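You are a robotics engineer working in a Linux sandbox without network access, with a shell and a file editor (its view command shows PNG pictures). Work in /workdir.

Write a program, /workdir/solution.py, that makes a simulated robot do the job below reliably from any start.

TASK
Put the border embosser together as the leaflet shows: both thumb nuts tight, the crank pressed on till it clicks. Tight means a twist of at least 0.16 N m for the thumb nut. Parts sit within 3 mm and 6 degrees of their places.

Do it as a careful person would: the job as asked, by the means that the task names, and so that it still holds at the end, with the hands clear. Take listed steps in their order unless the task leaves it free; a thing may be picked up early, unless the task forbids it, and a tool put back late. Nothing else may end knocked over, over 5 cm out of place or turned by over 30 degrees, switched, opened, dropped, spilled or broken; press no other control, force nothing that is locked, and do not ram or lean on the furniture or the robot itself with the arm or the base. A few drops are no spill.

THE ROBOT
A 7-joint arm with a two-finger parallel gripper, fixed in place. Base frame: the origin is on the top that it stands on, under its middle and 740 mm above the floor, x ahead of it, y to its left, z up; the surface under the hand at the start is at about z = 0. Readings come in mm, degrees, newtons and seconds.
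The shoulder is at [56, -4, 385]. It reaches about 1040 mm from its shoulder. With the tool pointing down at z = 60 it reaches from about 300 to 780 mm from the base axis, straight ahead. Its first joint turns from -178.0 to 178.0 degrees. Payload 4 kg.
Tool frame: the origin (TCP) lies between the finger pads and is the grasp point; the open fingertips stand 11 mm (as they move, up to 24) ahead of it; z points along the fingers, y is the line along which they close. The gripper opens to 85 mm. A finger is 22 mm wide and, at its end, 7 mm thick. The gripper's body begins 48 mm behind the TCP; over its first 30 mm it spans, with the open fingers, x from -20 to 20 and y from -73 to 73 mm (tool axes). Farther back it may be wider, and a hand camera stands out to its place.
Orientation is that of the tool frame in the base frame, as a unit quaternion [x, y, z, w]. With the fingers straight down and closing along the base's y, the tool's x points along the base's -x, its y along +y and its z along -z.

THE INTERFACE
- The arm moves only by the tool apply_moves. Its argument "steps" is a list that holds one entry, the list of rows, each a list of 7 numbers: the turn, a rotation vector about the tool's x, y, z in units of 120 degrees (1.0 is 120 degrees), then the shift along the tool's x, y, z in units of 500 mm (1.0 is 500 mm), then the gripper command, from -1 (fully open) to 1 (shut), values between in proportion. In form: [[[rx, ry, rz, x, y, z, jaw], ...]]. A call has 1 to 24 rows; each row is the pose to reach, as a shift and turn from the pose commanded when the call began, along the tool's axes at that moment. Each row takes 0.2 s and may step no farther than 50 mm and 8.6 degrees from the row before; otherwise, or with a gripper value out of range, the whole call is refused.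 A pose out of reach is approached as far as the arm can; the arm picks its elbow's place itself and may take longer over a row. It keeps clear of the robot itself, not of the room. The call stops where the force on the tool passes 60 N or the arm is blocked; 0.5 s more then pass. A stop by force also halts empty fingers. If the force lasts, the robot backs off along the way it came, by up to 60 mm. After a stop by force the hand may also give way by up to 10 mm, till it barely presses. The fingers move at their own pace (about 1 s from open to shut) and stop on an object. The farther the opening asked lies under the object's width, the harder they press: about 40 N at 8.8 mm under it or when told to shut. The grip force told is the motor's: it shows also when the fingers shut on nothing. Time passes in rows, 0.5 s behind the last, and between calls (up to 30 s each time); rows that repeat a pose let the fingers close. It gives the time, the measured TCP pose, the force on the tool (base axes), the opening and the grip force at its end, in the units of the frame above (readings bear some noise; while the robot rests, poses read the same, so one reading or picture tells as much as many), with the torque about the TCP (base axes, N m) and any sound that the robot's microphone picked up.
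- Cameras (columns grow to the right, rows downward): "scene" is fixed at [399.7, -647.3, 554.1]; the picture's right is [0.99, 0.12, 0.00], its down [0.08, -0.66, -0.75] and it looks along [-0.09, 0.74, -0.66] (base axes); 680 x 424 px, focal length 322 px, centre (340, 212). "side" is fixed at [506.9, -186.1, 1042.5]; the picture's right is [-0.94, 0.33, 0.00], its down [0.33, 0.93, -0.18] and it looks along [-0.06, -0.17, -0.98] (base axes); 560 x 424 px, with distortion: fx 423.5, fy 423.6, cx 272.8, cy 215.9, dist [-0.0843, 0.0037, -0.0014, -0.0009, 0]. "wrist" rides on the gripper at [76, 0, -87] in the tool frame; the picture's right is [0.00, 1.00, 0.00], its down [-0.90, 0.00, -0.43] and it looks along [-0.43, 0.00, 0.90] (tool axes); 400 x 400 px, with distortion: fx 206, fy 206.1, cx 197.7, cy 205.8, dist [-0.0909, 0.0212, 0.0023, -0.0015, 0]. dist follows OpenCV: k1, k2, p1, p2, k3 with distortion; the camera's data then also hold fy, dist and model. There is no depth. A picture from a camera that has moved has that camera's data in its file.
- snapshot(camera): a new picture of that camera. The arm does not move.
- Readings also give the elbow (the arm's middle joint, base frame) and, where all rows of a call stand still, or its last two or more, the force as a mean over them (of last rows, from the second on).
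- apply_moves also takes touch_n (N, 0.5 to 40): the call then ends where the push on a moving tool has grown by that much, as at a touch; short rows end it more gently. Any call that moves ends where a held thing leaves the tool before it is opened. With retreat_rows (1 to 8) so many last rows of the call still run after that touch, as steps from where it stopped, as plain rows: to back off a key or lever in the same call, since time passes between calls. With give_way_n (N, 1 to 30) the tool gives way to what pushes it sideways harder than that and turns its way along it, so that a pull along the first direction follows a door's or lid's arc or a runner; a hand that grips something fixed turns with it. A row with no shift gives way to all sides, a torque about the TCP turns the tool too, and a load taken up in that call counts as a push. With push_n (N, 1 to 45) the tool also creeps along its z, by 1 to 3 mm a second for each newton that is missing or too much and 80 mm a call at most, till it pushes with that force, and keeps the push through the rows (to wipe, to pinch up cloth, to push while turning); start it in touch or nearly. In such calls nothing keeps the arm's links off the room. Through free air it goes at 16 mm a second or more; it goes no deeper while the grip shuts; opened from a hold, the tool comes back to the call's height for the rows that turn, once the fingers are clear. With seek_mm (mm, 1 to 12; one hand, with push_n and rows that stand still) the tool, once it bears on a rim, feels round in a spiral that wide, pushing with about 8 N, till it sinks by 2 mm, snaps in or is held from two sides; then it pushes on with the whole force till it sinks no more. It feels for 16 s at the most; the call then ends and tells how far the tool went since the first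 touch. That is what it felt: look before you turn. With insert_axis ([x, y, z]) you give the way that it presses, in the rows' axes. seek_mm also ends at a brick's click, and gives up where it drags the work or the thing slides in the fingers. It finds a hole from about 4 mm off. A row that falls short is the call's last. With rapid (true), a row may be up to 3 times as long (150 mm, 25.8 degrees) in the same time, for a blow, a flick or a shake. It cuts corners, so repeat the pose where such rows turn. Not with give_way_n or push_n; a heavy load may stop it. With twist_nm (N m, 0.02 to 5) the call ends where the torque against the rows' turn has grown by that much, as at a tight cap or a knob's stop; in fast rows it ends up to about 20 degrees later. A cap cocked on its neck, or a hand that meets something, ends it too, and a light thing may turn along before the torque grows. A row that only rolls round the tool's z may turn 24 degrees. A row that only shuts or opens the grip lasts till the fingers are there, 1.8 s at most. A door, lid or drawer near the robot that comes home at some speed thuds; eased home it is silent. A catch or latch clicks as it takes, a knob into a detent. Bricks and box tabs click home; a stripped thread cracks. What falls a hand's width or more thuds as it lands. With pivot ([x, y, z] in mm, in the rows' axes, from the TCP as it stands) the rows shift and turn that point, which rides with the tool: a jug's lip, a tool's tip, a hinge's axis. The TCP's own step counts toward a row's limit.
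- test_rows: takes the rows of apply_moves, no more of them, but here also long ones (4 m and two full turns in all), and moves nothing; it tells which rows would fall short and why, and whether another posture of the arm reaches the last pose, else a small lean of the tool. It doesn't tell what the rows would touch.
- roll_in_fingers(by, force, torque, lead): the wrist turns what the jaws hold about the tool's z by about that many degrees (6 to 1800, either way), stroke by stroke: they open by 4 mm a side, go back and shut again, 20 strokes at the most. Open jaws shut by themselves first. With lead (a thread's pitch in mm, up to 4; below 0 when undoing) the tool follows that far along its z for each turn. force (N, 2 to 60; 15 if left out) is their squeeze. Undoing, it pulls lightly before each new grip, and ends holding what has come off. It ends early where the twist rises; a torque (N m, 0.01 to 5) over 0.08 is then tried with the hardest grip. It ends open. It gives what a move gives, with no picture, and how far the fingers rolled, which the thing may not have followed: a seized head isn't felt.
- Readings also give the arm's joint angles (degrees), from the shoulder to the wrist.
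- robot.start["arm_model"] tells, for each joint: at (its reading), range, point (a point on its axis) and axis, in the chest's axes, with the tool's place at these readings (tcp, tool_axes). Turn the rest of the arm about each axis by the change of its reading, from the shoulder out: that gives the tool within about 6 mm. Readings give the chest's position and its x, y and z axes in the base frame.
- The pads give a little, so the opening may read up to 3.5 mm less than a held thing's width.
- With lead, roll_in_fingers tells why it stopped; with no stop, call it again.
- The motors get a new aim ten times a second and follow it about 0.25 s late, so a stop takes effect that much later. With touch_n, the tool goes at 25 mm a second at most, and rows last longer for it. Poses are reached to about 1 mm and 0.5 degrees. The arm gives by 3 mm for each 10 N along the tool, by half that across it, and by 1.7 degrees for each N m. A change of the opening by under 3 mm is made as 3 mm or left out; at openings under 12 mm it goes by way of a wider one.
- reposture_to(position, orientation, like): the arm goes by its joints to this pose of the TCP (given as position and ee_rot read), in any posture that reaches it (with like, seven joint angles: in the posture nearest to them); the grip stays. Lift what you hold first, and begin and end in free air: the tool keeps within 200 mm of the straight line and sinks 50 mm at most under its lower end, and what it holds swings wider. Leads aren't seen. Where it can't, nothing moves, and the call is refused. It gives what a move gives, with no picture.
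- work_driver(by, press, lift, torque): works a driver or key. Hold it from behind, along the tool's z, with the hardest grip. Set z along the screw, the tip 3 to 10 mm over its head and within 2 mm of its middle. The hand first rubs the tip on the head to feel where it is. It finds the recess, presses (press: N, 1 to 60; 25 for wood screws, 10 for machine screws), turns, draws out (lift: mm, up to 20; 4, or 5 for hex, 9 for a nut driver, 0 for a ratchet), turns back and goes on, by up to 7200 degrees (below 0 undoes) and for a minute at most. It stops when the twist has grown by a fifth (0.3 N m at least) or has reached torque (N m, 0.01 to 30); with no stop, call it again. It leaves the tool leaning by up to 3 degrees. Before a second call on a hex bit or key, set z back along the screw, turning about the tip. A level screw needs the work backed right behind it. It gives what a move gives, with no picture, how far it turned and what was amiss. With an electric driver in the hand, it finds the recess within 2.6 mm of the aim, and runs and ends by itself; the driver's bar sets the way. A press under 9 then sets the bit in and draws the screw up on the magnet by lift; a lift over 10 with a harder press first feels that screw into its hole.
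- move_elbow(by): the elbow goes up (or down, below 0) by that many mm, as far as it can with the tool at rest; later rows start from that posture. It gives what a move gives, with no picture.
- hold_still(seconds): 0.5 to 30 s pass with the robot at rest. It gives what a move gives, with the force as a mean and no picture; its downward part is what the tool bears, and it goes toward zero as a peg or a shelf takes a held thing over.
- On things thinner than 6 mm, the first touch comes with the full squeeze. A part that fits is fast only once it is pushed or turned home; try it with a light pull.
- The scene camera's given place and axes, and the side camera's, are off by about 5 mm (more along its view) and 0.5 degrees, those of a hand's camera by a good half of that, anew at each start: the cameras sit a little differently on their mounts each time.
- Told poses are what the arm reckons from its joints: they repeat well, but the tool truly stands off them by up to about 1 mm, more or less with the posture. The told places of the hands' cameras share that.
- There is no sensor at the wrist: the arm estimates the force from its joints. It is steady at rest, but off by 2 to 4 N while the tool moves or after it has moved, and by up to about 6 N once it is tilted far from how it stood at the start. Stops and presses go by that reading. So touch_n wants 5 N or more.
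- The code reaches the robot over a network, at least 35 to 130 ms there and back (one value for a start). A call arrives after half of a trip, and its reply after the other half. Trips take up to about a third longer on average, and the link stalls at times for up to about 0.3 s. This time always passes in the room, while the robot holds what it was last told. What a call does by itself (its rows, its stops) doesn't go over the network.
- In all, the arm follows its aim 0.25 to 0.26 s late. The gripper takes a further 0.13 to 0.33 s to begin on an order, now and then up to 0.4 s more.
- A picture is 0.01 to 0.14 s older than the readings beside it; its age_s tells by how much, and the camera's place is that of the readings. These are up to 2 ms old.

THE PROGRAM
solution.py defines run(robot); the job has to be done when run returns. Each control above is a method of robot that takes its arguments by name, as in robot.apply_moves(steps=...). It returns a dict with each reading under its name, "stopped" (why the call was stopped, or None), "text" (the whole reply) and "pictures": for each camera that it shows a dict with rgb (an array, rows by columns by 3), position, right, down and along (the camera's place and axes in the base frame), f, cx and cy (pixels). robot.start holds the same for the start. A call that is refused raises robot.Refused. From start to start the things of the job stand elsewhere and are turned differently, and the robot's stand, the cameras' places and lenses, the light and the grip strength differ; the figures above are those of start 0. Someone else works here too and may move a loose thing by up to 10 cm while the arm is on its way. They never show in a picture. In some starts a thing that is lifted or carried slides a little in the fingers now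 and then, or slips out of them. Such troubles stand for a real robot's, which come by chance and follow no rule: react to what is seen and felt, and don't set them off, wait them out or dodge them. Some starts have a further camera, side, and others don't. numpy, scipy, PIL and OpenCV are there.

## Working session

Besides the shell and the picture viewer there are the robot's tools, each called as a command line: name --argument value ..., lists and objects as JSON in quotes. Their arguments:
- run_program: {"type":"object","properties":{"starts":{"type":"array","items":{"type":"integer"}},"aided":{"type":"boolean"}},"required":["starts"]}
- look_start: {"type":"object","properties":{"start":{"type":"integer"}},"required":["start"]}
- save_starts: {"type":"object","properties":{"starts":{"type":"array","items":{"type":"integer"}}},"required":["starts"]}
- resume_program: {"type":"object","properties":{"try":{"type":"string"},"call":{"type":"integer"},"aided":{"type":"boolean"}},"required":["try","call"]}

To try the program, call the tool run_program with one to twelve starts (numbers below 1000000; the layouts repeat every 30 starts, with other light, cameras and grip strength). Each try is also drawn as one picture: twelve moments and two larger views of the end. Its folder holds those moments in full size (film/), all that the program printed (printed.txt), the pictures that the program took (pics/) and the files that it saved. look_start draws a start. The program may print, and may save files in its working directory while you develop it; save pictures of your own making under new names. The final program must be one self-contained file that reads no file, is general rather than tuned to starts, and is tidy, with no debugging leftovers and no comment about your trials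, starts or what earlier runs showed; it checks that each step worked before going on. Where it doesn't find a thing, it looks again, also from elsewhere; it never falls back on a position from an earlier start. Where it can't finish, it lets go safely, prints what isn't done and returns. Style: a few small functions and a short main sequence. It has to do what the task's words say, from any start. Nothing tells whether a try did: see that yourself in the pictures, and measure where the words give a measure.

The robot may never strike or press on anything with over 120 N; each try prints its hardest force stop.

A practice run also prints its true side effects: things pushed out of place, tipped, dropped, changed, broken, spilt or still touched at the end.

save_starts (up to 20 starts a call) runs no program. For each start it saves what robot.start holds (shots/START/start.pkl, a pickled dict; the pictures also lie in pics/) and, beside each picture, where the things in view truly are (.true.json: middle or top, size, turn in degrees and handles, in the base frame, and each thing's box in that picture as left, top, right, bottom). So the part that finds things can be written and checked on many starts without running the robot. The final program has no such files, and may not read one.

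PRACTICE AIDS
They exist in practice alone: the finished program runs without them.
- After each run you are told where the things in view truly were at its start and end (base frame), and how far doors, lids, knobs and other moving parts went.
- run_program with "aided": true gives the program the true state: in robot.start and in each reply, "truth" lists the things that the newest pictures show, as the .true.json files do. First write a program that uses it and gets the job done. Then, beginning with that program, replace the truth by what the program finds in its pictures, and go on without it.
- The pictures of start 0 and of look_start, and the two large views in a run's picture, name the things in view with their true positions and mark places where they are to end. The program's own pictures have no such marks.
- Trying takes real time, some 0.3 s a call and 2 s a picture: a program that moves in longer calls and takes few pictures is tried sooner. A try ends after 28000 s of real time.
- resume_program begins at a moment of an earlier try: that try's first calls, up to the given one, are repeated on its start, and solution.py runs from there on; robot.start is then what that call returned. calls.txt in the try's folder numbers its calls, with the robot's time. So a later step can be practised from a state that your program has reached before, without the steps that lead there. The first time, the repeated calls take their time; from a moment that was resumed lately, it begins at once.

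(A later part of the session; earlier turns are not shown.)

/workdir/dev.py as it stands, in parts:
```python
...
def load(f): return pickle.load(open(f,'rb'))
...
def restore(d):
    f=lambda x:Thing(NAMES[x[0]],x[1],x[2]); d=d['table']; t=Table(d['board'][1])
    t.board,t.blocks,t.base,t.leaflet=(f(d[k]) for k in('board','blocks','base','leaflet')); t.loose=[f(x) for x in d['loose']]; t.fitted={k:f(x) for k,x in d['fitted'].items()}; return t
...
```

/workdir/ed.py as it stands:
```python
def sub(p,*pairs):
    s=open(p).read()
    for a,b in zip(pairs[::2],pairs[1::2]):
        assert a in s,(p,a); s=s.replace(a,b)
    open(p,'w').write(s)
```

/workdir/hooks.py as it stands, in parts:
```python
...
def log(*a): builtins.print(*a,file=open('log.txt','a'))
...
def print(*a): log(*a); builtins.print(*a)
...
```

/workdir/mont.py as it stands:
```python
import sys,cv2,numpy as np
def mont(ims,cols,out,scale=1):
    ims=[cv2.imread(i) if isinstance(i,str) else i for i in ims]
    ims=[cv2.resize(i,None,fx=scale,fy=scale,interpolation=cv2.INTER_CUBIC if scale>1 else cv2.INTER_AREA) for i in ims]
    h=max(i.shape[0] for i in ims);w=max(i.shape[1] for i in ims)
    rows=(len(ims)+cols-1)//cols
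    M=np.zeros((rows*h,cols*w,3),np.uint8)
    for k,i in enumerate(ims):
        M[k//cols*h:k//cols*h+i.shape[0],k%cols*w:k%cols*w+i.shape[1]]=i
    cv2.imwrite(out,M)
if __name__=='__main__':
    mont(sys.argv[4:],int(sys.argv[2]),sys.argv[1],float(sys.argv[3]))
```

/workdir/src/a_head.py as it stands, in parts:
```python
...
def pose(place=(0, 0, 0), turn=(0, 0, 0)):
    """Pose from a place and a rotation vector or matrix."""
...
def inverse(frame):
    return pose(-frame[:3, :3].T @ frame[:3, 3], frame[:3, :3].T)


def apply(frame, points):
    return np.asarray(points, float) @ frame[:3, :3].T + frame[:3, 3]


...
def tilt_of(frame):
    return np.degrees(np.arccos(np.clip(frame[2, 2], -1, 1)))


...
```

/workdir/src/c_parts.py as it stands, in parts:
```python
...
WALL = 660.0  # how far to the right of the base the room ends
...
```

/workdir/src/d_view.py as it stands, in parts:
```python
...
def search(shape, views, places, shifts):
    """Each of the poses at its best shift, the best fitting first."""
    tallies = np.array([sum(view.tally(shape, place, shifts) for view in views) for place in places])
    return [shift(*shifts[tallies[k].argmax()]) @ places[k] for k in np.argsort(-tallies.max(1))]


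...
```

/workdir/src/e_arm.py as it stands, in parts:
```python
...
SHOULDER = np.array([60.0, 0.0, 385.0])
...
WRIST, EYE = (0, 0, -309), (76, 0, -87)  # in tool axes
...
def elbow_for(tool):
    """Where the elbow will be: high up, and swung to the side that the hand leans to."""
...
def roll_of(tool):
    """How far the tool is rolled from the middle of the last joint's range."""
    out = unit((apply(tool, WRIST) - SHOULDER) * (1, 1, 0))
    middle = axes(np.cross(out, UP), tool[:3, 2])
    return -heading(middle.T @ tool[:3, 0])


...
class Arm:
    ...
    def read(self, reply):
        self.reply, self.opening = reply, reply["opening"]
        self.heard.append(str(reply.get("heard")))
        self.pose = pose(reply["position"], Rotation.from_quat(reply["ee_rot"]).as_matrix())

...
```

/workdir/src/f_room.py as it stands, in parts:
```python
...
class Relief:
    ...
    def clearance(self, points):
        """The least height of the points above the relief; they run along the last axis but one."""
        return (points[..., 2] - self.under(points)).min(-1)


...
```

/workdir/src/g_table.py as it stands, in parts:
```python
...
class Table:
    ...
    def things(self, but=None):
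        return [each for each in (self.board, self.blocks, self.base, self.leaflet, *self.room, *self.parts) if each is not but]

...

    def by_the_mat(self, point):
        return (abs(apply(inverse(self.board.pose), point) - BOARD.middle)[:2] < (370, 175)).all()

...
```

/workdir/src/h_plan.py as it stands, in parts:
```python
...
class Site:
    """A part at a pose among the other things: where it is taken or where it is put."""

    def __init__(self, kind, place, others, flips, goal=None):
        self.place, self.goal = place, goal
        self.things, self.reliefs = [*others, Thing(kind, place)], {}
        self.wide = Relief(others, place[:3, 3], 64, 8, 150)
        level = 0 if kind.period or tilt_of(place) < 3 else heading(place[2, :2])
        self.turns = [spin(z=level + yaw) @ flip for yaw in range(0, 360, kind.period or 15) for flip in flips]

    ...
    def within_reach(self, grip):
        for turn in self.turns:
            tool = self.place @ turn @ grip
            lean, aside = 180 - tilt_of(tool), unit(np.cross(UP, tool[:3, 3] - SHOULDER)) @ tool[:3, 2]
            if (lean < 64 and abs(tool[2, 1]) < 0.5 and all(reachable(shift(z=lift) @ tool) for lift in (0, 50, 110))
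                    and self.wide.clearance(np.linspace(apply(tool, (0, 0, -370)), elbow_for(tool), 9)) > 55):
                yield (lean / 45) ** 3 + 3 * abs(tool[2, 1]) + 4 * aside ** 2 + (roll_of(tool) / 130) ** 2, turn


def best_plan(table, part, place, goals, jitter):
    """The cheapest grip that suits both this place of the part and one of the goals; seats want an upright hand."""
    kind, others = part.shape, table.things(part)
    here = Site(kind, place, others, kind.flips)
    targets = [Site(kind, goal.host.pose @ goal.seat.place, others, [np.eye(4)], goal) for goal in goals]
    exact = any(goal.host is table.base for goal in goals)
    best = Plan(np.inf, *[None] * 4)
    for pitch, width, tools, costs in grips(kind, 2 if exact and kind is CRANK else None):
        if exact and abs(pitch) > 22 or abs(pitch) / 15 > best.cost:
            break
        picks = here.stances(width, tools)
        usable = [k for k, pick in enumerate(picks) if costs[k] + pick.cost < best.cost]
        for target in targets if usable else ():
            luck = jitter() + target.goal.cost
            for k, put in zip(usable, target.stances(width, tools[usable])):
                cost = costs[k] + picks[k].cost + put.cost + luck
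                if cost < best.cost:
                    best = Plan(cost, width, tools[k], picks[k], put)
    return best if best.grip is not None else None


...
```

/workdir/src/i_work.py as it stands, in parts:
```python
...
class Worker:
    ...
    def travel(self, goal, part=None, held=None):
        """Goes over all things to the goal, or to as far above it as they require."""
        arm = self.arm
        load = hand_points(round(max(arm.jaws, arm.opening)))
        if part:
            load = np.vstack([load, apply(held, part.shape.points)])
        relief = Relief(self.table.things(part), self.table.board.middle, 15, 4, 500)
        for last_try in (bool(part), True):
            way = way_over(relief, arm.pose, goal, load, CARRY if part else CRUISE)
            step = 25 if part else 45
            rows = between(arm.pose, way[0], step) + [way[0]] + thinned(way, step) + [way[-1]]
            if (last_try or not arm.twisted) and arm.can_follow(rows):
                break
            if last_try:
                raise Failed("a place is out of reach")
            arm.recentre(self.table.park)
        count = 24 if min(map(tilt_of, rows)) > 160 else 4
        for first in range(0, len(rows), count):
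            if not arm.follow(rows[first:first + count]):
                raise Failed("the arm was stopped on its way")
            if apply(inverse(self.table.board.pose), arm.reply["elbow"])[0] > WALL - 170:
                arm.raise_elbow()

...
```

```bash
cd /workdir; python3 lg.py runs/031_* | grep -v "held change\|plan stage\|it sank and\|stock:.*MISSING \[\]\|sits False" | cut -c1-150; grep -c move_elbow runs/031_*/calls.txt | tr '\n' ' '
```

```text
===== runs/031_start121
  ROLL 720 720 720 117s 0s 130s
 #645 t1335 cpu180 end
===== runs/031_start127
S4  plan seat cost 5.3 w20 tip [-0. -2. 27.5] lean 21/21 gaps 4.5/7
  #366 sits True [-1.2 0.2 0.4] s0.36 raised 0.34 [err [1.9 0.5 -0.5] t0] base 0.49
S11  #445 FAILED in pick: the fingers did not close on the thumb nut; pos [57.4 320.2 36. ] op 19.1
S12  #515 review NUT [337.4 -37.5 14.2] t124 s-0.16 [err [-78.2 22.4 7.2] t0] REJECTED
  #625 move_elbow {} {'out of reach, approached as far as the arm can': 'row 1'}
  #683 sits True [-0.8 -0.2 0.7] s0.38 raised 0.34 [err [1.6 1. 0. ] t0] base 0.47
 #704 t1380 cpu175 end
===== runs/031_start128
S0  #88 {} the held thing left the tool{}
  #88 FAILED in travel: the arm was stopped on its way; pos [240.9 394.2 69.3] op 10.8
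  #119 test: would fall short: row 17, 18, 19, 20, 21, 22, 23 (row 17: joint 6 at its end (1 is at the shoulder); short by 47.0 mm and 0.0 degrees; no
  #122 test: would fall short: row 16, 17, 18, 19, 20, 21, 22 (row 16: joint 6 at its end (1 is at the shoulder); short by 6.0 mm and 0.0 degrees; no 
  #122 FAILED in travel: a place is out of reach; pos [425.5 279.9 339.6] op 85.2
  #544 ELBOW [580.1 -114.8 486.9] [123.0, 74.1, 58.3, 125.9, 59.2, -19.6, -102.7]
  #545 move_elbow {} {'out of reach, approached as far as the arm can': 'row 1'}
  #772 lower True [0.2 -0.1 3.6]
  #790 review CRANK [37.1 -9. 93.7] t0 s0.25 [err [6. 0.6 -6.3] t37]
  #797 FAILED in pick: the fingers did not close on the hand crank; pos [405.1 232. 104.8] op 22.0
  #847 BASE True 10 s0.36 [-0.1 0.2] 0.1 []
 #957 t1686 cpu256 end
===== runs/031_start133
S7  #377 sits True [-0.7 -0.1 0.2] s0.31 raised 0.11 [err [1.6 0.1 0.2] t0] base 0.50
  #649 move_elbow {} {'out of reach, approached as far as the arm can': 'row 1'}
  #661 move_elbow {} {'out of reach, approached as far as the arm can': 'row 1'}
  #664 move_elbow {} {'out of reach, approached as far as the arm can': 'row 1'}
  #665 {} {'out of reach, approached as far as the arm can': 'row 4 (row 4: joint 7 at its end (1 is at the shoulder); short by 9.0 mm and 6.0 degrees
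  #666 {} {'out of reach, approached as far as the arm can': 'row 1 (row 1: joint 7 at its end (1 is at the shoulder); short by 7.0 mm and 5.0 degrees
  #667 {'touch_n': 8} {'out of reach, approached as far as the arm can': 'row 1 (row 1: joint 7 at its end (1 is at the shoulder); short by 6.0 mm and
  #668 {'touch_n': 8} {'out of reach, approached as far as the arm can': 'row 1 (row 1: joint 7 at its end (1 is at the shoulder); short by 5.0 mm and
  #668 FAILED in put: the hand crank did not get to its place; pos [369.9 409.5 84.2] op 14.8
  #702 move_elbow {} {'out of reach, approached as far as the arm can': 'row 1'}
 #777 t1485 cpu203 end
===== runs/031_start137
 #713 t1361 cpu166 end
===== runs/031_start144
  #166 sits True [0.3 -0.1 0.4] s0.42 raised 0.32 [err [-1.7 -0.1 -0.6] t0] base 0.61
  #263 review GUIDE [140.9 -99. 26. ] t0 s0.42 [err [-1.6 -0.4 0. ] t0]
  #287 sits True [-0.1 0.5 0.3] s0.44 raised 0.34 [err [-1.6 -0.1 -0. ] t0] base 0.54
  #425 sits True [0. 0.2 0.4] s0.46 raised 0.33 [err [-1.8 -0.9 -0.2] t0] base 0.52
S10  #440 FAILED in pick: the fingers did not close on the bush; pos [127.2 367.3 41.8] op 12.7
  #458 review BUSH [294.1 -144.3 11. ] t90 s-0.31 [err [-62.4 -8.2 3. ] t0] REJECTED
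 #727 t1394 cpu183 end
===== runs/031_start145
 #656 t1304 cpu181 end
===== runs/031_start146
  #94 review NUT [155.6 71.4 16.7] t27 s0.19 [err [44.1 -228.3 9.7] t0] REJECTED
S0  #120 {} the held thing left the tool{}
  #120 FAILED in travel: the arm was stopped on its way; pos [412.3 320.4 71.5] op 12.5
  #151 test: would fall short: row 14, 15, 16, 17, 18, 19, 20 (row 14: the arm would meet the robot's body; short by 34.0 mm and 0.0 degrees; no clear
  #154 test: would fall short: row 16, 17, 18, 19, 20, 21, 22 (row 16: joint 6 at its end (1 is at the shoulder); short by 7.0 mm and 0.0 degrees; no 
  #154 FAILED in travel: a place is out of reach; pos [424.8 280.6 339.6] op 85.3
S2  #256 FAILED in put: the rubber roller did not get to its place; pos [440.2 230.7 103.7] op 29.6
  #278 review RUBBER [139.2 67. 14.8] t90 s0.10 [err [-14.8 -2.3 -0.2] t90] REJECTED
S10  #657 {} the held thing left the tool{}
  #657 FAILED in travel: the arm was stopped on its way; pos [674.8 397.3 71.4] op 12.5
 #1013 t1714 cpu259 end
===== runs/031_start147
S7  #338 {'push_n': 12} {'': [-0.8, 0.4, -0.4]}
 #661 t1319 cpu185 end
===== runs/031_start148
  #86 review NUT [127.4 92.1 19.5] t47 s0.12 [err [19.1 -238.6 12.5] t0] REJECTED
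S8  #401 {'push_n': 12} {'': [0.8, -0.9, -1.3]}
  #674 move_elbow {} {'out of reach, approached as far as the arm can': 'row 1'}
 #735 t1398 cpu214 end
===== runs/031_start149
  stock: SLEEVE [-249.9 -39.9 24.7] t1 s0.56 BUSH [-241.7 -213.4 2.4] t60 s0.39 MISSING ['thumb nut'] 
S4  plan seat cost 5.3 w20 tip [-0. -2. 27.5] lean 21/21 gaps 4.5/7
  #639 move_elbow {} {'out of reach, approached as far as the arm can': 'row 1'}
  #647 test: would fall short: row 8, 9, 10, 11 (row 8: the arm would meet the robot's body; short by 44.0 mm and 0.0 degrees; another posture of the 
  #647 FAILED in travel: a place is out of reach; pos [112.8 406.2 49.8] op 15.0
  #650 {'touch_n': 8} the held thing left the tool{}
  #656 move_elbow {} {'out of reach, approached as far as the arm can': 'row 1'}
  #725 move_elbow {} {'out of reach, approached as far as the arm can': 'row 1'}
  #733 test: would fall short: row 7, 8, 9, 10, 11, 12 (row 7: the arm would meet the robot's body; short by 12.0 mm and 0.0 degrees; another posture 
  #733 FAILED in travel: a place is out of reach; pos [112.4 404.1 48.7] op 15.0
  #764 move_elbow {} {'out of reach, approached as far as the arm can': 'row 1'}
  #771 test: would fall short: row 8, 9, 10, 11 (row 8: the arm would meet the robot's body; short by 59.0 mm and 0.0 degrees; another posture of the 
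  #771 FAILED in travel: a place is out of reach; pos [113.1 403.8 49.9] op 15.0
  #802 move_elbow {} {'out of reach, approached as far as the arm can': 'row 1'}
  #809 test: would fall short: row 8, 9, 10, 11 (row 8: the arm would meet the robot's body; short by 71.0 mm and 0.0 degrees; another posture of the 
  #809 FAILED in travel: a place is out of reach; pos [112. 405.8 50.1] op 15.0
 #973 t1779 cpu210 end
===== runs/031_start154
S3  #192 {} the held thing left the tool{}
  #192 FAILED in travel: the arm was stopped on its way; pos [440.2 221.6 115.9] op 20.9
  stock: BRASS [7.2 159.4 6.8] t90 s0.27 MISSING ['brass roller'] 
S4  plan seat cost 5.3 w20 tip [-0. -2. 27.5] lean 21/21 gaps 4.5/7
S11  #629 sits True [-1. -0.7 -0.4] s0.41 raised 0.25 [err [2. 1. 0.7] t0] base 0.45
  #649 sits True [-1.4 0. -0.3] s0.40 raised 0.25 [err [2.5 0.9 0.5] t0] base 0.46
S12  #702 sits True [-1.4 0.3 -0.2] s0.42 raised 0.29 [err [2. 1. 0.5] t0] base 0.46
S13  #710 review CRANK [-168.6 -200.7 3.7] t99 s0.54 [err [-0.1 0.6 -1.3] t90]
  #724 lower True [0.2 -0.3 -2.6]
  #791 sits True [-0.7 -0.1 0.6] s0.30 raised 0.32 [err [1.6 1.1 0.1] t0] base 0.47
 #812 t1474 cpu216 end
runs/031_start121/calls.txt:0 runs/031_start127/calls.txt:1 runs/031_start128/calls.txt:1 runs/031_start133/calls.txt:4 runs/031_start137/calls.txt:0 runs/031_start144/calls.txt:0 runs/031_start145/calls.txt:0 runs/031_start146/calls.txt:0 runs/031_start147/calls.txt:0 runs/031_start148/calls.txt:1 runs/031_start149/calls.txt:5 runs/031_start154/calls.txt:0 
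```

```bash
cd /workdir && f(){ sed -n "/^ *#$2 /,/^ *#$3 /p" runs/031_start$1/log.txt | grep -v "stock:" | sed 's/  */ /g; s/\[ /[/g' | cut -c1-${4:-190}; echo; }; sed -n '/fill_seat 13/,$p' runs/031_start128/log.txt | grep -v "stock:" | sed 's/  */ /g; s/\[ /[/g' | cut -c1-150; echo; grep -B4 -A4 ELBOW runs/031_start128/log.txt | sed 's/  */ /g; s/\[ /[/g' | cut -c1-150; echo; sed -n '/fill_seat 13/,$p' runs/031_start149/log.txt | grep "plan\|review CR\|picked" | sed 's/  */ /g; s/\[ /[/g' | cut -c1-130
```

```text
#691 t1326 cpu191 == fill_seat 13
 #699 review CRANK [-231.1 -140. 8.5] t90 s0.53 [err [0.3 -0.6 -0.5] t90] 
 plan stage [127.1 -147.2 11.3] t90 cost 13.6 w17.2 tip [0.5 -2. 8.6] lean 3/3 gaps 7/7
 #706 picked off [-0.4 0. -0.5] op 17.9 33.0
 #712 held change [-0. 0.1 -0.7] 0.3 [err [0.1 -0.1 0.1] t90]
 #713 lower True [-0.2 -0.3 -0.8]
 #723 review CRANK [100.9 -159.3 8.5] t90 s0.56 [err [0.3 -0.2 -0.5] t90] 
 plan stage [-0.5 -150. 0. ] t0 cost 14.8 w14 tip [41. 4. 23.5] lean 48/42 gaps 7/7
 #733 picked off [-0.3 0. 0.3] op 14.8 28.6
 #743 held change [-0.4 0.4 -0.1] -0.1 [err [1. -0.8 -0.2] t1]
 #744 lower True [-0.2 -0.3 -0.3]
 #756 review CRANK [16.7 -158.9 23.2] t0 s0.49 [err [0.5 0.4 0.2] t0] 
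 plan seat cost 1.5 w20 tip [0. 0. 1.5] lean 0/0 gaps 7/7
 #763 picked off [0.1 0. -0.3] op 20.0 29.1
 #769 held change [0.2 0.1 12.4] -0.0 [err [7.3 -8.6 9.2] t34]
 #772 lower True [0.2 -0.1 3.6]
 #782 sits False [-0.6 0.4 -0.3] s-0.06 raised -0.08 [err [8.8 -8.4 6. ] t37] base 0.52
 #790 review CRANK [37.1 -9. 93.7] t0 s0.25 [err [6. 0.6 -6.3] t37] 
 plan seat cost 0.8 w20 tip [0. 0. 1.5] lean 0/0 gaps 7/7
 #797 FAILED in pick: the fingers did not close on the hand crank; pos [405.1 232. 104.8] op 22.0
 #807 sits False [0.5 0.4 -0.2] s-0.20 raised -0.27 [err [19.9 -55.4 90.1] t90] base 0.52
#807 t1482 cpu220 == stock 
 #847 BASE True 10 s0.36 [-0.1 0.2] 0.1 []
 #855 review CRANK [54.3 -55.5 17.3] t89 s0.50 [err [-0. -0.2 1.3] t90] 
 plan stage [71.8 -151.8 11.2] t90 cost 14.1 w17.2 tip [-4.5 -4. 8.6] lean 2/1 gaps 4.5/7
 #862 picked off [0.1 0. 0.3] op 17.9 29.7
 #868 held change [0.1 0.4 0.1] 0.1 [err [0.7 0.5 1. ] t91]
 #869 lower True [0.1 0.1 -0.7]
 #879 review CRANK [103.8 -157.6 8.5] t90 s0.52 [err [-0.7 -0.1 -0.5] t90] 
 plan stage [-0.5 -150. 0. ] t0 cost 14.9 w14 tip [41. 4. 24.5] lean 48/42 gaps 7/7
 #889 picked off [-0.3 0. -0.3] op 14.8 31.7
 #899 held change [-0.2 0.1 -0.6] -0.0 [err [0.8 -0.2 -0.5] t0]
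 #900 lower True [0.4 0.6 -0.5]
 #912 review CRANK [15.3 -159.7 23.2] t0 s0.51 [err [-0.2 0.1 0.2] t0] 
 plan seat cost 1.4 w20 tip [0. 0. 1.5] lean 0/0 gaps 7/7
 #919 picked off [-0.1 0. -0.7] op 20.0 29.9
 #925 held change [-0. -0.5 -0.4] -0.0 [err [0.7 0.8 1.1] t0]
 #926 lower True [0.4 -0.2 0.4]
 #936 sits True [0.1 -0.5 -0.2] s0.39 raised 0.33 [err [-0.4 0.5 0. ] t0] base 0.54
#936 t1660 cpu255 == press_crank 13
 #943 apply_moves {'push_n': 35} {'heard': 'snap'} F [-5.7, -3.6, 35.9]
 #953 sits True [0.5 -0.1 0.8] s0.40 raised 0.40 [err [-0.3 0.5 0.1] t0] base 0.53
 #957 reposture_to {} {} F [-0.6, -0.2, 1.8]
#957 t1686 cpu256 end

 #514 lower True [0.1 0. -1.4]
 #525 review BUSH [166.7 -160. 11. ] t90 s0.42 [err [-0.3 0.4 -0. ] t90] 
 plan stage [110. -160. -0.] t0 cost 7.9 w22 tip [-2. 0. 10.5] lean 41/49 gaps 7/7
 #538 picked off [0.2 0. -0.5] op 22.0 29.1
 #544 ELBOW [580.1 -114.8 486.9] [123.0, 74.1, 58.3, 125.9, 59.2, -19.6, -102.7]
 #545 move_elbow {} {'out of reach, approached as far as the arm can': 'row 1'} F [-1.8, 0.4, 2.7]
 #550 held change [0.2 0. -0.9] 0.1 [err [-1. -0.9 0.7] t1]
 #551 lower True [-0.4 0.6 0.6]
 #563 review BUSH [110.2 -160.6 8.4] t0 s0.58 [err [0.2 -0.1 0.4] t0] 

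 #630 review CRANK [263.8 -154.2 8.5] t90 s0.52 [err [-0.1 0.9 -0.5] t90] 
 plan stage [9. -140.5 0. ] t0 cost 17.2 w14 tip [41. 1. 29.5] lean 27/63 gaps 4.5/7
 #645 picked off [-0.6 0. 0.4] op 15.0 32.0
 #715 review CRANK [265.8 -152.9 8.5] t90 s0.52 [err [-0.6 0.3 -0.5] t90] 
 plan stage [9. -140.5 0. ] t0 cost 17.3 w14 tip [41. 1. 29.5] lean 27/63 gaps 4.5/7
 #731 picked off [0.1 0. 0.2] op 15.0 31.4
 #759 review CRANK [265.5 -152.8 8.5] t90 s0.49 [err [1.2 0.4 -0.5] t90] 
 plan stage [9. -140.5 0. ] t0 cost 17.7 w14 tip [41. 1. 29.5] lean 27/63 gaps 4.5/7
 #769 picked off [-0. 0. 0.2] op 15.0 32.7
 #797 review CRANK [265.9 -153.7 8.5] t90 s0.47 [err [0.6 0.3 -0.5] t90] 
 plan stage [9. -140.5 0. ] t0 cost 18.0 w14 tip [41. 1. 29.5] lean 27/63 gaps 4.5/7
 #807 picked off [0.7 0. 0.4] op 15.0 38.5
 #875 review CRANK [266.5 -153.3 8.5] t90 s0.53 [err [0.1 0.3 -0.5] t90] 
 plan stage [9. -140.5 0. ] t0 cost 16.9 w14 tip [41. 1. 31.5] lean 27/63 gaps 7/7
 #891 picked off [0.4 0. -0.1] op 15.0 36.5
 #928 review CRANK [18.8 -157.3 23.2] t0 s0.48 [err [0.8 -0.1 0.2] t0] 
 plan seat cost 3.1 w20 tip [2. 0. 3.5] lean 7/7 gaps 7/7
 #935 picked off [0.2 0. -0.1] op 20.1 33.4
```

```bash
cd /workdir && cat > d40.py <<'E'
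from dev import *
for run in sorted(glob.glob('runs/031_*')+glob.glob('runs/029_start127')):
    me=[int(l.split()[0]) for l in open(run+'/calls.txt') if 'move_elbow' in l]; o=''; last=0
    for f in sorted(glob.glob(run+'/v*.pk')):
        d=load(f); n=int(f[-7:-3]); tool=d['pose']
        if 180-tilt_of(tool)>20:
            W=restore(d['state']); B=inverse(W.board.pose); x=apply(B,elbow_for(tool))[0]; k=sum(last<m<n for m in me)
            if x>400 or k: o+=f" {n}:x{x:.0f} r{roll_of(tool):.0f} s{np.linalg.norm(apply(tool,WRIST)-SHOULDER):.0f}{'!'*k};"
        last=n
    print(run[5:],o)
E
python3 d40.py
```

```text
029_start127  542:x526 r124 s313; 567:x456 r124 s608;
031_start121 
031_start127  628:x524 r125 s312!; 644:x485 r-35 s356;
031_start128  535:x480 r40 s555; 550:x545 r-45 s312!; 886:x451 r30 s581;
031_start133  652:x557 r-35 s301!; 705:x549 r-34 s299!;
031_start137  537:x551 r-44 s317; 642:x526 r31 s579;
031_start144  657:x468 r-30 s267;
031_start145 
031_start146 
031_start147 
031_start148  677:x486 r-36 s356!;
031_start149  642:x510 r123 s305!; 728:x504 r126 s299!; 766:x501 r126 s300!; 804:x500 r126 s300!; 886:x425 r125 s587; 915:x514 r-33 s360;
031_start154 
```

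```bash
cd /workdir && export OMP_NUM_THREADS=1; python3 - <<'E'
from ed import sub
sub('src/g_table.py',
'''    def by_the_mat(self, point):''','''    def near_wall(self, point):
        return apply(inverse(self.board.pose), point)[0] > WALL - 180

    def by_the_mat(self, point):''')
sub('src/i_work.py',
'''            if apply(inverse(self.table.board.pose), arm.reply["elbow"])[0] > WALL - 170:
''','''            if self.table.near_wall(arm.reply["elbow"] - 15 * self.table.board.pose[:3, 0]):
''' if 0 else '''            if self.table.near_wall(arm.reply["elbow"]):
''',
'> 160 else 4','> 160 else 3')
sub('src/h_plan.py',
'''    def __init__(self, kind, place, others, flips, goal=None):
        self.place, self.goal = place, goal
''','''    def __init__(self, table, part, place, flips, goal=None):
        kind, others = part.shape, table.things(part)
        self.table, self.place, self.goal = table, place, goal
''',
'''                    and self.wide.clearance(np.linspace(apply(tool, (0, 0, -370)), elbow_for(tool), 9)) > 55):
''','''                    and not self.table.near_wall(elbow_for(tool))
                    and self.wide.clearance(np.linspace(apply(tool, (0, 0, -370)), elbow_for(tool), 9)) > 55):
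''',
'''    kind, others = part.shape, table.things(part)
    here = Site(kind, place, others, kind.flips)
    targets = [Site(kind, goal.host.pose @ goal.seat.place, others, [np.eye(4)], goal) for goal in goals]
''','''    kind, here = part.shape, Site(table, part, place, part.shape.flips)
    targets = [Site(table, part, goal.host.pose @ goal.seat.place, [np.eye(4)], goal) for goal in goals]
''')
E
(timeout 560 python3 d31.py 0 15 > /tmp/a.txt 2>&1 &); timeout 560 python3 d31.py 15 30 > /tmp/b.txt 2>&1; sleep 15; cat /tmp/a.txt /tmp/b.txt | sed 's/\.  */ /g; s/\[ */[/g; s/; D0.0 w20 y0z2;//'; cat d34.py
```

```text
0 [-267 -92 9.] sh [-415 230.]  U48/42 w14 y4z24 5s
1 [-7 -214 5.] sh [-415 230.]  L7/7 w14 y-2z34; U34/56 w14 y2z28 8s
2 [-117 -208 5.] sh [365 230.]  U62/28 w14 y6z22 1s
3 [162 -146 9.] sh [365 280.]  U27/63 w14 y1z31; D7/7 w20 y0z4; 1s
4 [-170 -202 5.] sh [315 280.]  L10/10 w17.2 y-4z9; U41/49 w14 y3z26 9s
5 [186 -212 5.] sh [315 280.]  U34/56 w14 y-4z32 1s
6 [306 -124 9.] sh [282 288.]  U41/49 w14 y3z26 1s
7 [213 -175 9.] sh [315 280.]  U27/63 w14 y1z30 1s
8 [-231 -141 9.] sh [365 230.]  L3/3 w17.2 y-2z9; U41/49 w14 y3z26 8s
9 [-181 -117 9.] sh [425 170.]  U48/42 w14 y4z24 1s
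10 [-134 -204 8.] sh [365 230.]  U34/56 w14 y0z30 1s
11 [-323 -79 9.] sh [365 280.]  L16/16 w14 y-1z36; U34/56 w14 y2z28 8s
12 [-222 -135 9.] sh [365 280.]  U55/35 w14 y5z22 1s
13 [240 -201 5.] sh [365 230.]  L10/10 w17.2 y-4z9; U41/49 w14 y3z26 9s
14 [-38 -165 9.] sh [-415 230.]  U27/63 w14 y1z31 1s
15 [14 -184 9.] sh [365 230.]  U27/63 w14 y1z29 g4.5 5s
16 [-170 -69 9.] sh [282 288.]  U34/56 w14 y2z28 1s
17 [-172 -157 9.] sh [365 280.]  L24/24 w17.2 y-4z9; U41/49 w14 y3z26 9s
18 [-86 -168 9.] sh [365 230.]  L17/17 w17.2 y-2z9; U41/49 w14 y3z26 9s
19 [-226 -201 5.] sh [-233 288.]  U55/35 w14 y5z22 1s
20 [265 -120 9.] sh [365 230.]  L10/10 w17.2 y-4z9; U41/49 w14 y3z26 8s
21 [-162 -135 9.] sh [365 230.]  L17/17 w17.2 y-2z9; U41/49 w14 y3z26 8s
22 [-89 -183 9.] sh [282 288.]  L24/24 w17.2 y-4z9; U41/49 w14 y3z26 8s
23 [177 -181 9.] sh [282 288.]  L24/24 w17.2 y-4z9; U41/49 w14 y3z26 8s
24 [72 -181 9.] sh [365 230.]  U55/35 w14 y5z22 1s
25 [31 -197 5.] sh [365 230.]  U41/49 w14 y3z26 1s
26 [153 -208 5.] sh [365 230.]  U41/49 w14 y3z26 1s
27 [-132 -120 9.] sh [-465 -120.]  L10/10 w17.2 y-4z9; U48/42 w14 y4z24 9s
28 [-37 -160 9.] sh [315 280.]  U34/56 w14 y2z28 1s
29 [263 -154 9.] sh [315 280.]  L10/10 w17.2 y-4z9; U41/49 w14 y3z26 8s
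# Monte Carlo of dropped parts
from d31 import *
rng=np.random.default_rng(int(sys.argv[1])); T0=time.time()
while time.time()-T0<float(sys.argv[2]):
    s=rng.integers(30); n=rng.integers(14); W=layout(s); advance(W,n); seat=SEATS[n]; K=seat.kind
    part=[p for p in W.loose if p.shape is K][0]; others=W.things(part)
    for _ in range(200):
        lies=K.lies[rng.integers(1,len(K.lies))] if rng.random()<.8 or K is CRANK else K.lies[0]
        R=spin(z=rng.uniform(0,360))@lies[0]
        p=np.array([rng.normal(0,130),rng.uniform(-235,165),0]); P=W.board.pose@shift(*p)@R
        rel=Relief(others,P[:3,3],0.6); pts=apply(P,K.skin); pts[:,2]-=8
        low=pts[pts[:,2]<1.5]; h=rel.under(low)
        if h.max()-h.min()>0.6 or h.max()>26: continue
        if (pts[:,2]+h.max()-rel.under(pts)).min()<-0.5: continue
        part.pose=shift(z=h.max()-8)@P; break
    else: continue
    gap=min([(cKDTree(apply(o.pose,o.shape.points)[:,:2]).query(pts[:,:2])[0].min(),nm(o.shape)) for o in others if o.shape is not BOARD])
    t0=time.time(); t=tilt_of(part.pose); P=part.pose; c=chain(W,part,seat)
    print(s,n,nm(K),p[:2].round(),'z%.0f t%.0f'%(h.max(),t),'gap %.0f %s'%gap,c,'%.0fs'%(time.time()-t0),flush=True)
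    if 'NONE' in c or 'LOOP' in c: pickle.dump((s,n,P),open(f'v/none_{sys.argv[1]}_{s}_{n}.pk','wb'))
```

```bash
cd /workdir && export OMP_NUM_THREADS=1; rm -f v/none_*; (timeout 560 python3 d34.py 11 480 > /tmp/a.txt 2>&1 &); timeout 560 python3 d34.py 12 480 > /tmp/b.txt 2>&1; sleep 25; cat /tmp/a.txt /tmp/b.txt | wc -l; cat /tmp/a.txt /tmp/b.txt | grep "NONE\|LOOP\|Error" | sed 's/\.  */ /g; s/\[ */[/g' | cut -c1-170; cat /tmp/a.txt /tmp/b.txt | awk '{n=gsub(/;/,";"); c[$3" "n]++} END{for(k in c) printf "%s:%d, ",k,c[k]}'
```

```text
203
22 9 BUSH [76 63.] z8 t60 gap 4 BASE  NONE 10s
15 13 CRANK [251 142.] z0 t90 gap 17 LEAFLET  NONE 10s
13 8 PLATE [-67 -230.] z0 t90 gap 3 BUSH  NONE 1s
8 8 PLATE [100 -234.] z0 t90 gap 74 BLOCKS  NONE 0s
26 8 PLATE [-77 125.] z0 t90 gap 26 LEAFLET  NONE 1s
19 0 BUSH [-142 157.] z0 t60 gap 3 LEAFLET  NONE 10s
6 8 PLATE [106 139.] z0 t90 gap 12 LEAFLET  NONE 1s
25 8 PLATE [-348 -233.] z0 t90 gap 129 NUT  NONE 0s
14 8 PLATE [427 -60.] z0 t90 gap 145 NUT  NONE 0s
12 9 BUSH [-153 160.] z0 t90 gap 1 LEAFLET  NONE 9s
24 8 PLATE [39 -227.] z0 t90 gap 3 CRANK  NONE 0s
24 8 PLATE [158 121.] z0 t90 gap 43 LEAFLET  NONE 1s
28 8 PLATE [155 -220.] z0 t90 gap 55 NUT  NONE 1s
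10 8 PLATE [-136 139.] z0 t90 gap 17 LEAFLET  NONE 1s
27 8 PLATE [-9 125.] z0 t90 gap 27 LEAFLET  NONE 1s
19 8 PLATE [161 121.] z0 t90 gap 41 LEAFLET  NONE 1s
0 8 PLATE [64 -221.] z0 t90 gap 23 BUSH  NONE 1s
20 7 SLEEVE [-385 -206.] z0 t90 gap 115 NUT  NONE 9s
23 8 PLATE [-11 119.] z0 t90 gap 34 LEAFLET  NONE 1s
13 8 PLATE [-152 152.] z0 t90 gap 4 LEAFLET  NONE 1s
7 0 BUSH [216 121.] z0 t90 gap 27 ROBOT  NONE 9s
13 4 GUIDE [399 -22.] z0 t90 gap 15 ROBOT  NONE 6s
12 11 NUT [-142 159.] z0 t90 gap 0 LEAFLET  NONE 6s
7 8 PLATE [-77 121.] z0 t90 gap 21 LEAFLET  NONE 0s
GUIDE 0:1, SLEEVE 1:12, CRANK 0:1, BUSH 1:14, BRASS 1:7, GUIDE 1:6, BUSH 2:17, SLEEVE 2:17, CRANK 2:11, BRASS 2:5, GUIDE 2:5, BUSH 3:28, BUSH 4:1, CRANK 3:5, BRASS 3:3, PLATE 0:16, GUIDE 3:9, PLATE 1:1, RUBBER 1:3, RUBBER 2:7, NUT 0:1, NUT 1:5, NUT 3:22, SLEEVE 0:1, NUT 4:1, BUSH 0:4, 
```

```bash
cd /workdir && python3 - <<'E'
import glob,re,numpy as np
n=0
for f in sorted(glob.glob('runs/02[6-9]*/log.txt')+glob.glob('runs/031*/log.txt')):
    kind=''; L=open(f).read().split('\n')
    for k,l in enumerate(L):
        m=re.search(r'review (\w+)',l)
        if m: kind=m[1]
        if 'plan ' in l: plan=l
        m=re.search(r'held change \[([^\]]*)\] (\S+)\s+\[err \[([^\]]*)\] t(\d+)',l)
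        if not m: continue
        n+=1
        ch,e=np.array(m[1].split(),float),np.array(m[3].split(),float); want=re.search(r'\] t(\d+)',plan); want=int(want[1]) if want else 0
        dt=min(abs(int(m[4])-want),abs(180-int(m[4])-want))
        if abs(ch).max()>3 or abs(e).max()>2.6 or dt>5: print(f[5:-8],l.split()[0],kind,'ch',ch,m[2],'err',e,'t',m[4],'/',want,'|',[re.sub(' +',' ',x)[:40] for x in L[k+1:k+4] if 'lower' in x or 'sits' in x or 'FAIL' in x][:2])
print(n)
E
```

```text
026_start73 #823 CRANK ch [-0.2 -0.2 -0.8] 0.3 err [0.  1.4 2.8] t 93 / 90 | [' #824 lower True [-0.8 0.6 -1.9]']
026_start77 #717 NUT ch [ 0.2  0.3 -0.7] -0.0 err [ 0.6 -0.1 -2.6] t 37 / 0 | [' #718 lower True [-0.2 0.3 0.7]']
026_start79 #204 BUSH ch [0.3 0.1 0.9] -0.1 err [-0.2 -0.3 -8.6] t 0 / 0 | [' #208 lower False [-7.5 5.7 9. ]', ' #209 FAILED in put: the bush did not go']
026_start79 #323 BUSH ch [0.  0.1 0.2] 0.0 err [-0.5 -0.2 -8.3] t 1 / 0 | [' #327 lower False [-6.5 6.2 9.4]', ' #328 FAILED in put: the bush did not go']
026_start79 #378 BUSH ch [ 0.4 -0.   1.3] -0.1 err [-0.4 -0.8 -9.1] t 0 / 0 | [' #382 lower False [6.4 1.5 8.5]', ' #383 FAILED in put: the bush did not go']
026_start79 #762 NUT ch [-0.   0.2 -0.4] -0.0 err [ 0.3 -0.7  1.6] t 6 / 0 | [' #763 lower True [-0.7 -0.3 2.3]']
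028_start100 #786 CRANK ch [-9.   0.2  8.5] 0.0 err [  2.1   2.1 -11. ] t 15 / 0 | [' #787 lower True [-0.3 -0.3 -3.7]']
028_start100 #810 CRANK ch [ 0.1  0.3 12.3] -0.0 err [ 6.8 -8.4  9. ] t 38 / 0 | [' #813 lower True [-0.4 -0.5 2.6]', ' #823 sits False [-0.5 0.1 -0. ] s-0.06 ']
028_start105 #211 RUBBER ch [-2.8 -0.1  1.7] -0.7 err [-0.1  0.8 -2.8] t 179 / 0 | [' #212 lower True [ 0.6 -0.6 -2.2]']
029_start125 #643 CRANK ch [-0.1 -0.1 -0.2] -0.1 err [ 1.6  0.9 -0.4] t 14 / 0 | [' #644 lower True [-0. 0.6 0.9]']
029_start140 #115 BUSH ch [-0.1 -0.1  0.2] 0.0 err [-0.7 -0.4 -0.8] t 10 / 0 | [' #119 lower True [-0.8 -0.6 -2.1]', ' #129 sits True [-0.4 -0.4 0.2] s0.53 ra']
029_start142 #319 SLEEVE ch [ 0.2 -0.4 12.2] -0.1 err [ 0.3  1.1 -4.2] t 0 / 0 | [' #320 lower True [-0.1 0. -3.7]', ' #330 sits True [0.1 0.5 0.4] s0.40 rais']
029_start143 #839 CRANK ch [-0.3  0.3 -1.1] 0.0 err [ 2.3 -1.1  4.1] t 6 / 0 | [' #840 lower True [-0.4 0.2 1.7]', ' #850 sits True [-0.8 -0.9 0.4] s0.40 ra']
031_start128 #769 CRANK ch [ 0.2  0.1 12.4] -0.0 err [ 7.3 -8.6  9.2] t 34 / 0 | [' #772 lower True [ 0.2 -0.1 3.6]', ' #782 sits False [-0.6 0.4 -0.3] s-0.06 ']
031_start154 #723 CRANK ch [-0.4  0.1  0.4] 0.2 err [ 0.3  0.3 -2.8] t 90 / 90 | [' #724 lower True [ 0.2 -0.3 -2.6]']
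850
```

```bash
cd /workdir && wc -l src/*.py && cat build.sh && diff -r old/src_031 src | head -150
```

```text
  100 src/a_head.py
  163 src/b_shape.py
   92 src/c_parts.py
  282 src/d_view.py
  173 src/e_arm.py
   63 src/f_room.py
  192 src/g_table.py
  138 src/h_plan.py
  251 src/i_work.py
   82 src/j_job.py
 1536 total
#!/bin/bash
cat "$@" > solution.py
diff -r old/src_031/g_table.py src/g_table.py
118a119,121
>     def near_wall(self, point):
>         return apply(inverse(self.board.pose), point)[0] > WALL - 180
> 
diff -r old/src_031/h_plan.py src/h_plan.py
32,33c32,34
<     def __init__(self, kind, place, others, flips, goal=None):
<         self.place, self.goal = place, goal
---
>     def __init__(self, table, part, place, flips, goal=None):
>         kind, others = part.shape, table.things(part)
>         self.table, self.place, self.goal = table, place, goal
63a65
>                     and not self.table.near_wall(elbow_for(tool))
70,72c72,73
<     kind, others = part.shape, table.things(part)
<     here = Site(kind, place, others, kind.flips)
<     targets = [Site(kind, goal.host.pose @ goal.seat.place, others, [np.eye(4)], goal) for goal in goals]
---
>     kind, here = part.shape, Site(table, part, place, part.shape.flips)
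>     targets = [Site(table, part, goal.host.pose @ goal.seat.place, [np.eye(4)], goal) for goal in goals]
diff -r old/src_031/i_work.py src/i_work.py
34c34
<         count = 24 if min(map(tilt_of, rows)) > 160 else 4
---
>         count = 24 if min(map(tilt_of, rows)) > 160 else 3
38c38
<             if apply(inverse(self.table.board.pose), arm.reply["elbow"])[0] > WALL - 170:
---
>             if self.table.near_wall(arm.reply["elbow"]):
```

```bash
cd /workdir && cat src/g_table.py
```

```text
# ---------------------------------------------------------------- what is on the table

SURE = 0.35  # the share of a part that has to be seen for it to count as found


def find_kit(views):
    """Rough poses of the board with the base and the plate on it, the likeliest first."""
    for view in views:
        view.expect([])
    places = []
    for point in apart(spots(views, "teal", np.eye(4), np.arange(-300, 1000, 8), np.arange(-900, 900, 8), [24], 4), 15, 4):
        turns = [pose((*point[:2], MAT_TOP), (0, 0, yaw)) for yaw in range(0, 360, 15)]
        places.append(narrow_down(LAID_OUT, views, search(LAID_OUT, views, turns, grid(100, 10))[0], (30, 12)))
    return search(LAID_OUT, views, places, np.zeros((1, 3))) if places else []


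class Table:
    """The things found so far, and where they are."""

    def __init__(self, frame):
        self.board, self.blocks, self.base = (Thing(shape, frame) for shape in (BOARD, BLOCKS, BASE))
        self.leaflet = Thing(LEAFLET_ROOM, frame)
        self.room = [Thing(WALL_TOPS, frame), Thing(ROBOT, np.eye(4))]
        self.fitted, self.loose = {}, [Thing(PLATE, frame @ HOLDERS[0].place)]

    @property
    def parts(self):
        return [*self.fitted.values(), *self.loose]

    @property
    def park(self):
        """A tool pose high over the kit."""
        out = (self.board.middle - SHOULDER) * (1, 1, 0)
        return downward(SHOULDER + unit(out) * np.clip(np.linalg.norm(out), 400, 560) - 45 * UP)

    def things(self, but=None):
        return [each for each in (self.board, self.blocks, self.base, self.leaflet, *self.room, *self.parts) if each is not but]

    def show(self, views, but=None):
        """Tells the views what else they hold."""
        for view in views:
            view.expect(self.things(but))

    def nearest_views(self, views, point, but=None):
        """Up to three views that show the point, the nearest first."""
        showing = [view for view in views if view.at(view.clear, view.project(point))
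                   and not any(each.hides(point[None], view.pose[:3, 3])[0] for each in self.things(but))]
        return sorted(showing, key=lambda view: np.linalg.norm(view.pose[:3, 3] - point))[:3]

    def next_to(self, part):
        """The loose parts that lie within a finger's reach of this one, the nearest first."""
        tree = cKDTree(apply(part.pose, part.shape.points)[:, :2])
        gaps = {each: tree.query(apply(each.pose, each.shape.points)[:, :2])[0].min() for each in self.loose if each is not part}
        return sorted((each for each in gaps if gaps[each] < 25), key=gaps.get)

    def missing(self, kind):
        """How many such parts are neither fitted nor clearly seen."""
        sure = [*self.fitted.values(), *(each for each in self.loose if each.share > SURE)]
        return max(0, STOCK[kind] - sum(each.shape is kind for each in sure))

    def mat_colour(self, views):
        points = apply(self.board.pose, BOARD.patches[:, :3])
        return np.median(np.vstack([view.at(view.image, pixels)[view.at(view.clear, pixels) > 0]
                                    for view in views for pixels in [view.project(points)]]), axis=0)

    def find_board(self, views):
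        self.show(views, self.blocks)
        place = refine(BLOCKS, views, narrow_down(BLOCKS, views, self.board.pose, (30, 4), (6, 1)), LEVEL)
        self.board.pose = self.blocks.pose = place

    def find_leaflet(self, views):
        self.show(views, self.leaflet)
        lean = shift(z=-MAT_TOP) @ spin(x=63.2)
        place = narrow_down(LEAFLET, views, self.board.pose @ shift(y=150) @ lean, (100, 24), (40, 12), (12, 3))
        self.leaflet = Thing(LEAFLET, refine(LEAFLET, views, place, LEVEL))

    def find_base(self, views):
        """Measures the base anew, with all that is fitted to it; tells whether the views show it."""
        self.show(views, self.base)
        best = Thing(BASE, refine(BASE, views, self.base.pose, LEVEL + np.eye(6) / 2, (3, 2, 1.5)))
        best.share = rate(BASE, views, best.pose)
        for stages in (((12, 8), (4, 2)), ((110, 40), (30, 12), (8, 3))):
            place = refine(BASE, views, narrow_down(BASE, views, self.base.pose, *stages), LEVEL)
            best = max(best, Thing(BASE, place, rate(BASE, views, place)), key=lambda each: each.share + 0.03 * (each is best))
            if best.share > 0.33:
                break
        self.base.share = best.share
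        if best.share > 0.25:
            back, self.base.pose = inverse(self.base.pose), levelled(best.pose, MAT_TOP)
            for each in self.fitted.values():
                each.pose = self.base.pose @ back @ each.pose
        return best.share > 0.25

    def fit(self, kind, views, point, guesses=()):
        """The likeliest pose of such a part with its paint near the point; rest and upright are preferred."""
        def best(rests, heights):
            return search(kind, views, shift(*point[:2]) @ rests, grid(40 if kind is PLATE else 18, 2, heights))

        def fitted(places, stiffness):
            places = [refine(kind, views, place, stiffness) for place in places]
            return sorted((Thing(kind, place, rate(kind, views, place)) for place in places), key=lambda each: -each.share)

        def worth(part):
            points = apply(part.pose, kind.points)
            buried = np.mean(points[:, 2] < np.minimum(ground.under(points), MAT_TOP) - 2.5)
            return part.share - buried + 0.05 * (part in lying) + 0.025 * (tilt_of(part.pose) < 1)
        ground = Relief([self.board, self.blocks, self.base, *self.fitted.values()], point, 1, count=int(2 * kind.radius) + 20)
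        floors = ground.levels()
        lying = fitted([place for rests in kind.lies for floor in floors for place in best(rests, [floor])[:2]], LEVEL)
        heights = floors + [MAT_TOP / 2] * (0 in floors and MAT_TOP in floors)
        seeds = [best(rests, heights)[0] for rests in kind.leans + kind.lies[1:] * (heights != floors)]
        return max(lying + fitted([*guesses, *(each.pose for each in lying[:2]), *seeds], FREE), key=worth)

    def may_hold(self, point):
        """Whether a part can be at this point: not behind the leaflet, and high up only over the base."""
        aside, _, before = apply(inverse(self.leaflet.pose), point)
        return (abs(aside) > 225 or before > 0) and (point[2] < 60 or np.linalg.norm((point - self.base.middle)[:2]) < 90)

    def near_wall(self, point):
        return apply(inverse(self.board.pose), point)[0] > WALL - 180

    def by_the_mat(self, point):
        return (abs(apply(inverse(self.board.pose), point) - BOARD.middle)[:2] < (370, 175)).all()

    def candidates(self, views):
        """What may be the missing parts, the likeliest first."""
        self.show(views)
        parts = []
        for kind in filter(self.missing, STOCK):
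            points = spots(views, kind.paint, self.board.pose, np.arange(-560, 560, 3), np.arange(-240, 340, 3),
                           (16, 28, 52, 84), 8 if kind is PLATE else 1.7)
            for inside, spare in ((True, 6), (False, 3)):
                some = [point for point in points if self.may_hold(point) and self.by_the_mat(point) == inside]
                for point in apart(some, 15, self.missing(kind) + spare):
                    near = self.nearest_views(views, point)
                    parts += [self.fit(kind, near, point)] if near else []
        return sorted((each for each in parts if each.share > 0.12), key=lambda each: -each.share)

    def is_new(self, part):
        """Whether the part is clear of the base and the known parts."""
        return ((abs(apply(inverse(self.base.pose), part.middle)) > (82, 46, 13.5)).any() and self.may_hold(part.middle * (1, 1, 0))
                and all(np.linalg.norm(part.middle - each.middle) > 13 for each in self.parts))

    def review(self, part, views):
        """Fits a loose part anew, or forgets it; tells whether it is there."""
        self.show(views, part)
        found = self.fit(part.shape, views, apply(part.pose, part.shape.mark), [part.pose])
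        part.pose, part.share = found.pose, found.share
        self.loose.remove(part)
        if part.share > 0.22 and self.is_new(part):
            self.loose.append(part)
        return part in self.loose

    def is_gone(self, part, views):
        """Whether the views show the part's place well, and little of the part in it."""
        views = self.nearest_views(views, part.middle, part)
        if not views:
            return False
        self.show(views, part)
        place = refine(part.shape, views, part.pose, LEVEL + np.eye(6), (2, 1.5))
        found, shown, _ = sum(view.rate(part.shape, place) for view in views)
        return shown > 800 and found < 0.12 * shown

    def sits(self, part, views):
        """Whether the part is at its place, and not a little above it."""
        self.show(views, part)
        kind = part.shape
        places = [refine(kind, views, shift(z=lift) @ part.pose, LEVEL * 0.1 + FREE, (3, 2, 1.5)) for lift in (0, 6)]
        share, raised = (rate(kind, views, place) for place in places)
        return share > max(0.18, raised - 0.05) and np.linalg.norm(apply(places[0], kind.middle) - part.middle) < 2.8

    def free_spots(self, part):
        """Level poses on the mat, in its axes, with room all round and within easy reach."""
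        points = apply(self.board.pose, lattice(range(-300, 301, 10), range(-160, 61, 10), [0]))
        others = np.vstack([apply(each.pose, each.shape.points)
                            for each in (self.blocks, self.base, *self.loose) if each is not part])
        room = cKDTree(others[:, :2]).query(points[:, :2])[0]
        worth = (np.minimum(room, 60) - abs(np.linalg.norm((points - SHOULDER)[:, :2], axis=1) - 470) / 12
                 - np.linalg.norm(points - part.middle, axis=1) / 40)
        points = [points[k] for k in np.argsort(-worth) if room[k] > part.shape.radius + 8]
        return [inverse(self.board.pose) @ pose(point, (0, 0, heading(point - SHOULDER))) for point in apart(points, 60, 3)]


def find_held(kind, view, tool, held):
    """Where a part lies in the fingers (tool axes), given where it lay; it may have slid down."""
    stiffness = np.diag((1.5, 2, 0.7, 10, 1.5, 10)) @ np.kron(np.eye(2), tool[:3, :3].T)
    slid = search(kind, [view], [tool @ held], lattice([0], [0], np.arange(-12, 4, 1.0)))[0]
    places = [refine(kind, [view], place, stiffness, (2.5, 2, 1.5)) for place in (tool @ held, slid)]
    shares = [rate(kind, [view], place) + bonus for place, bonus in zip(places, (0.03, 0))]
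    return inverse(tool) @ places[np.argmax(shares)]
```

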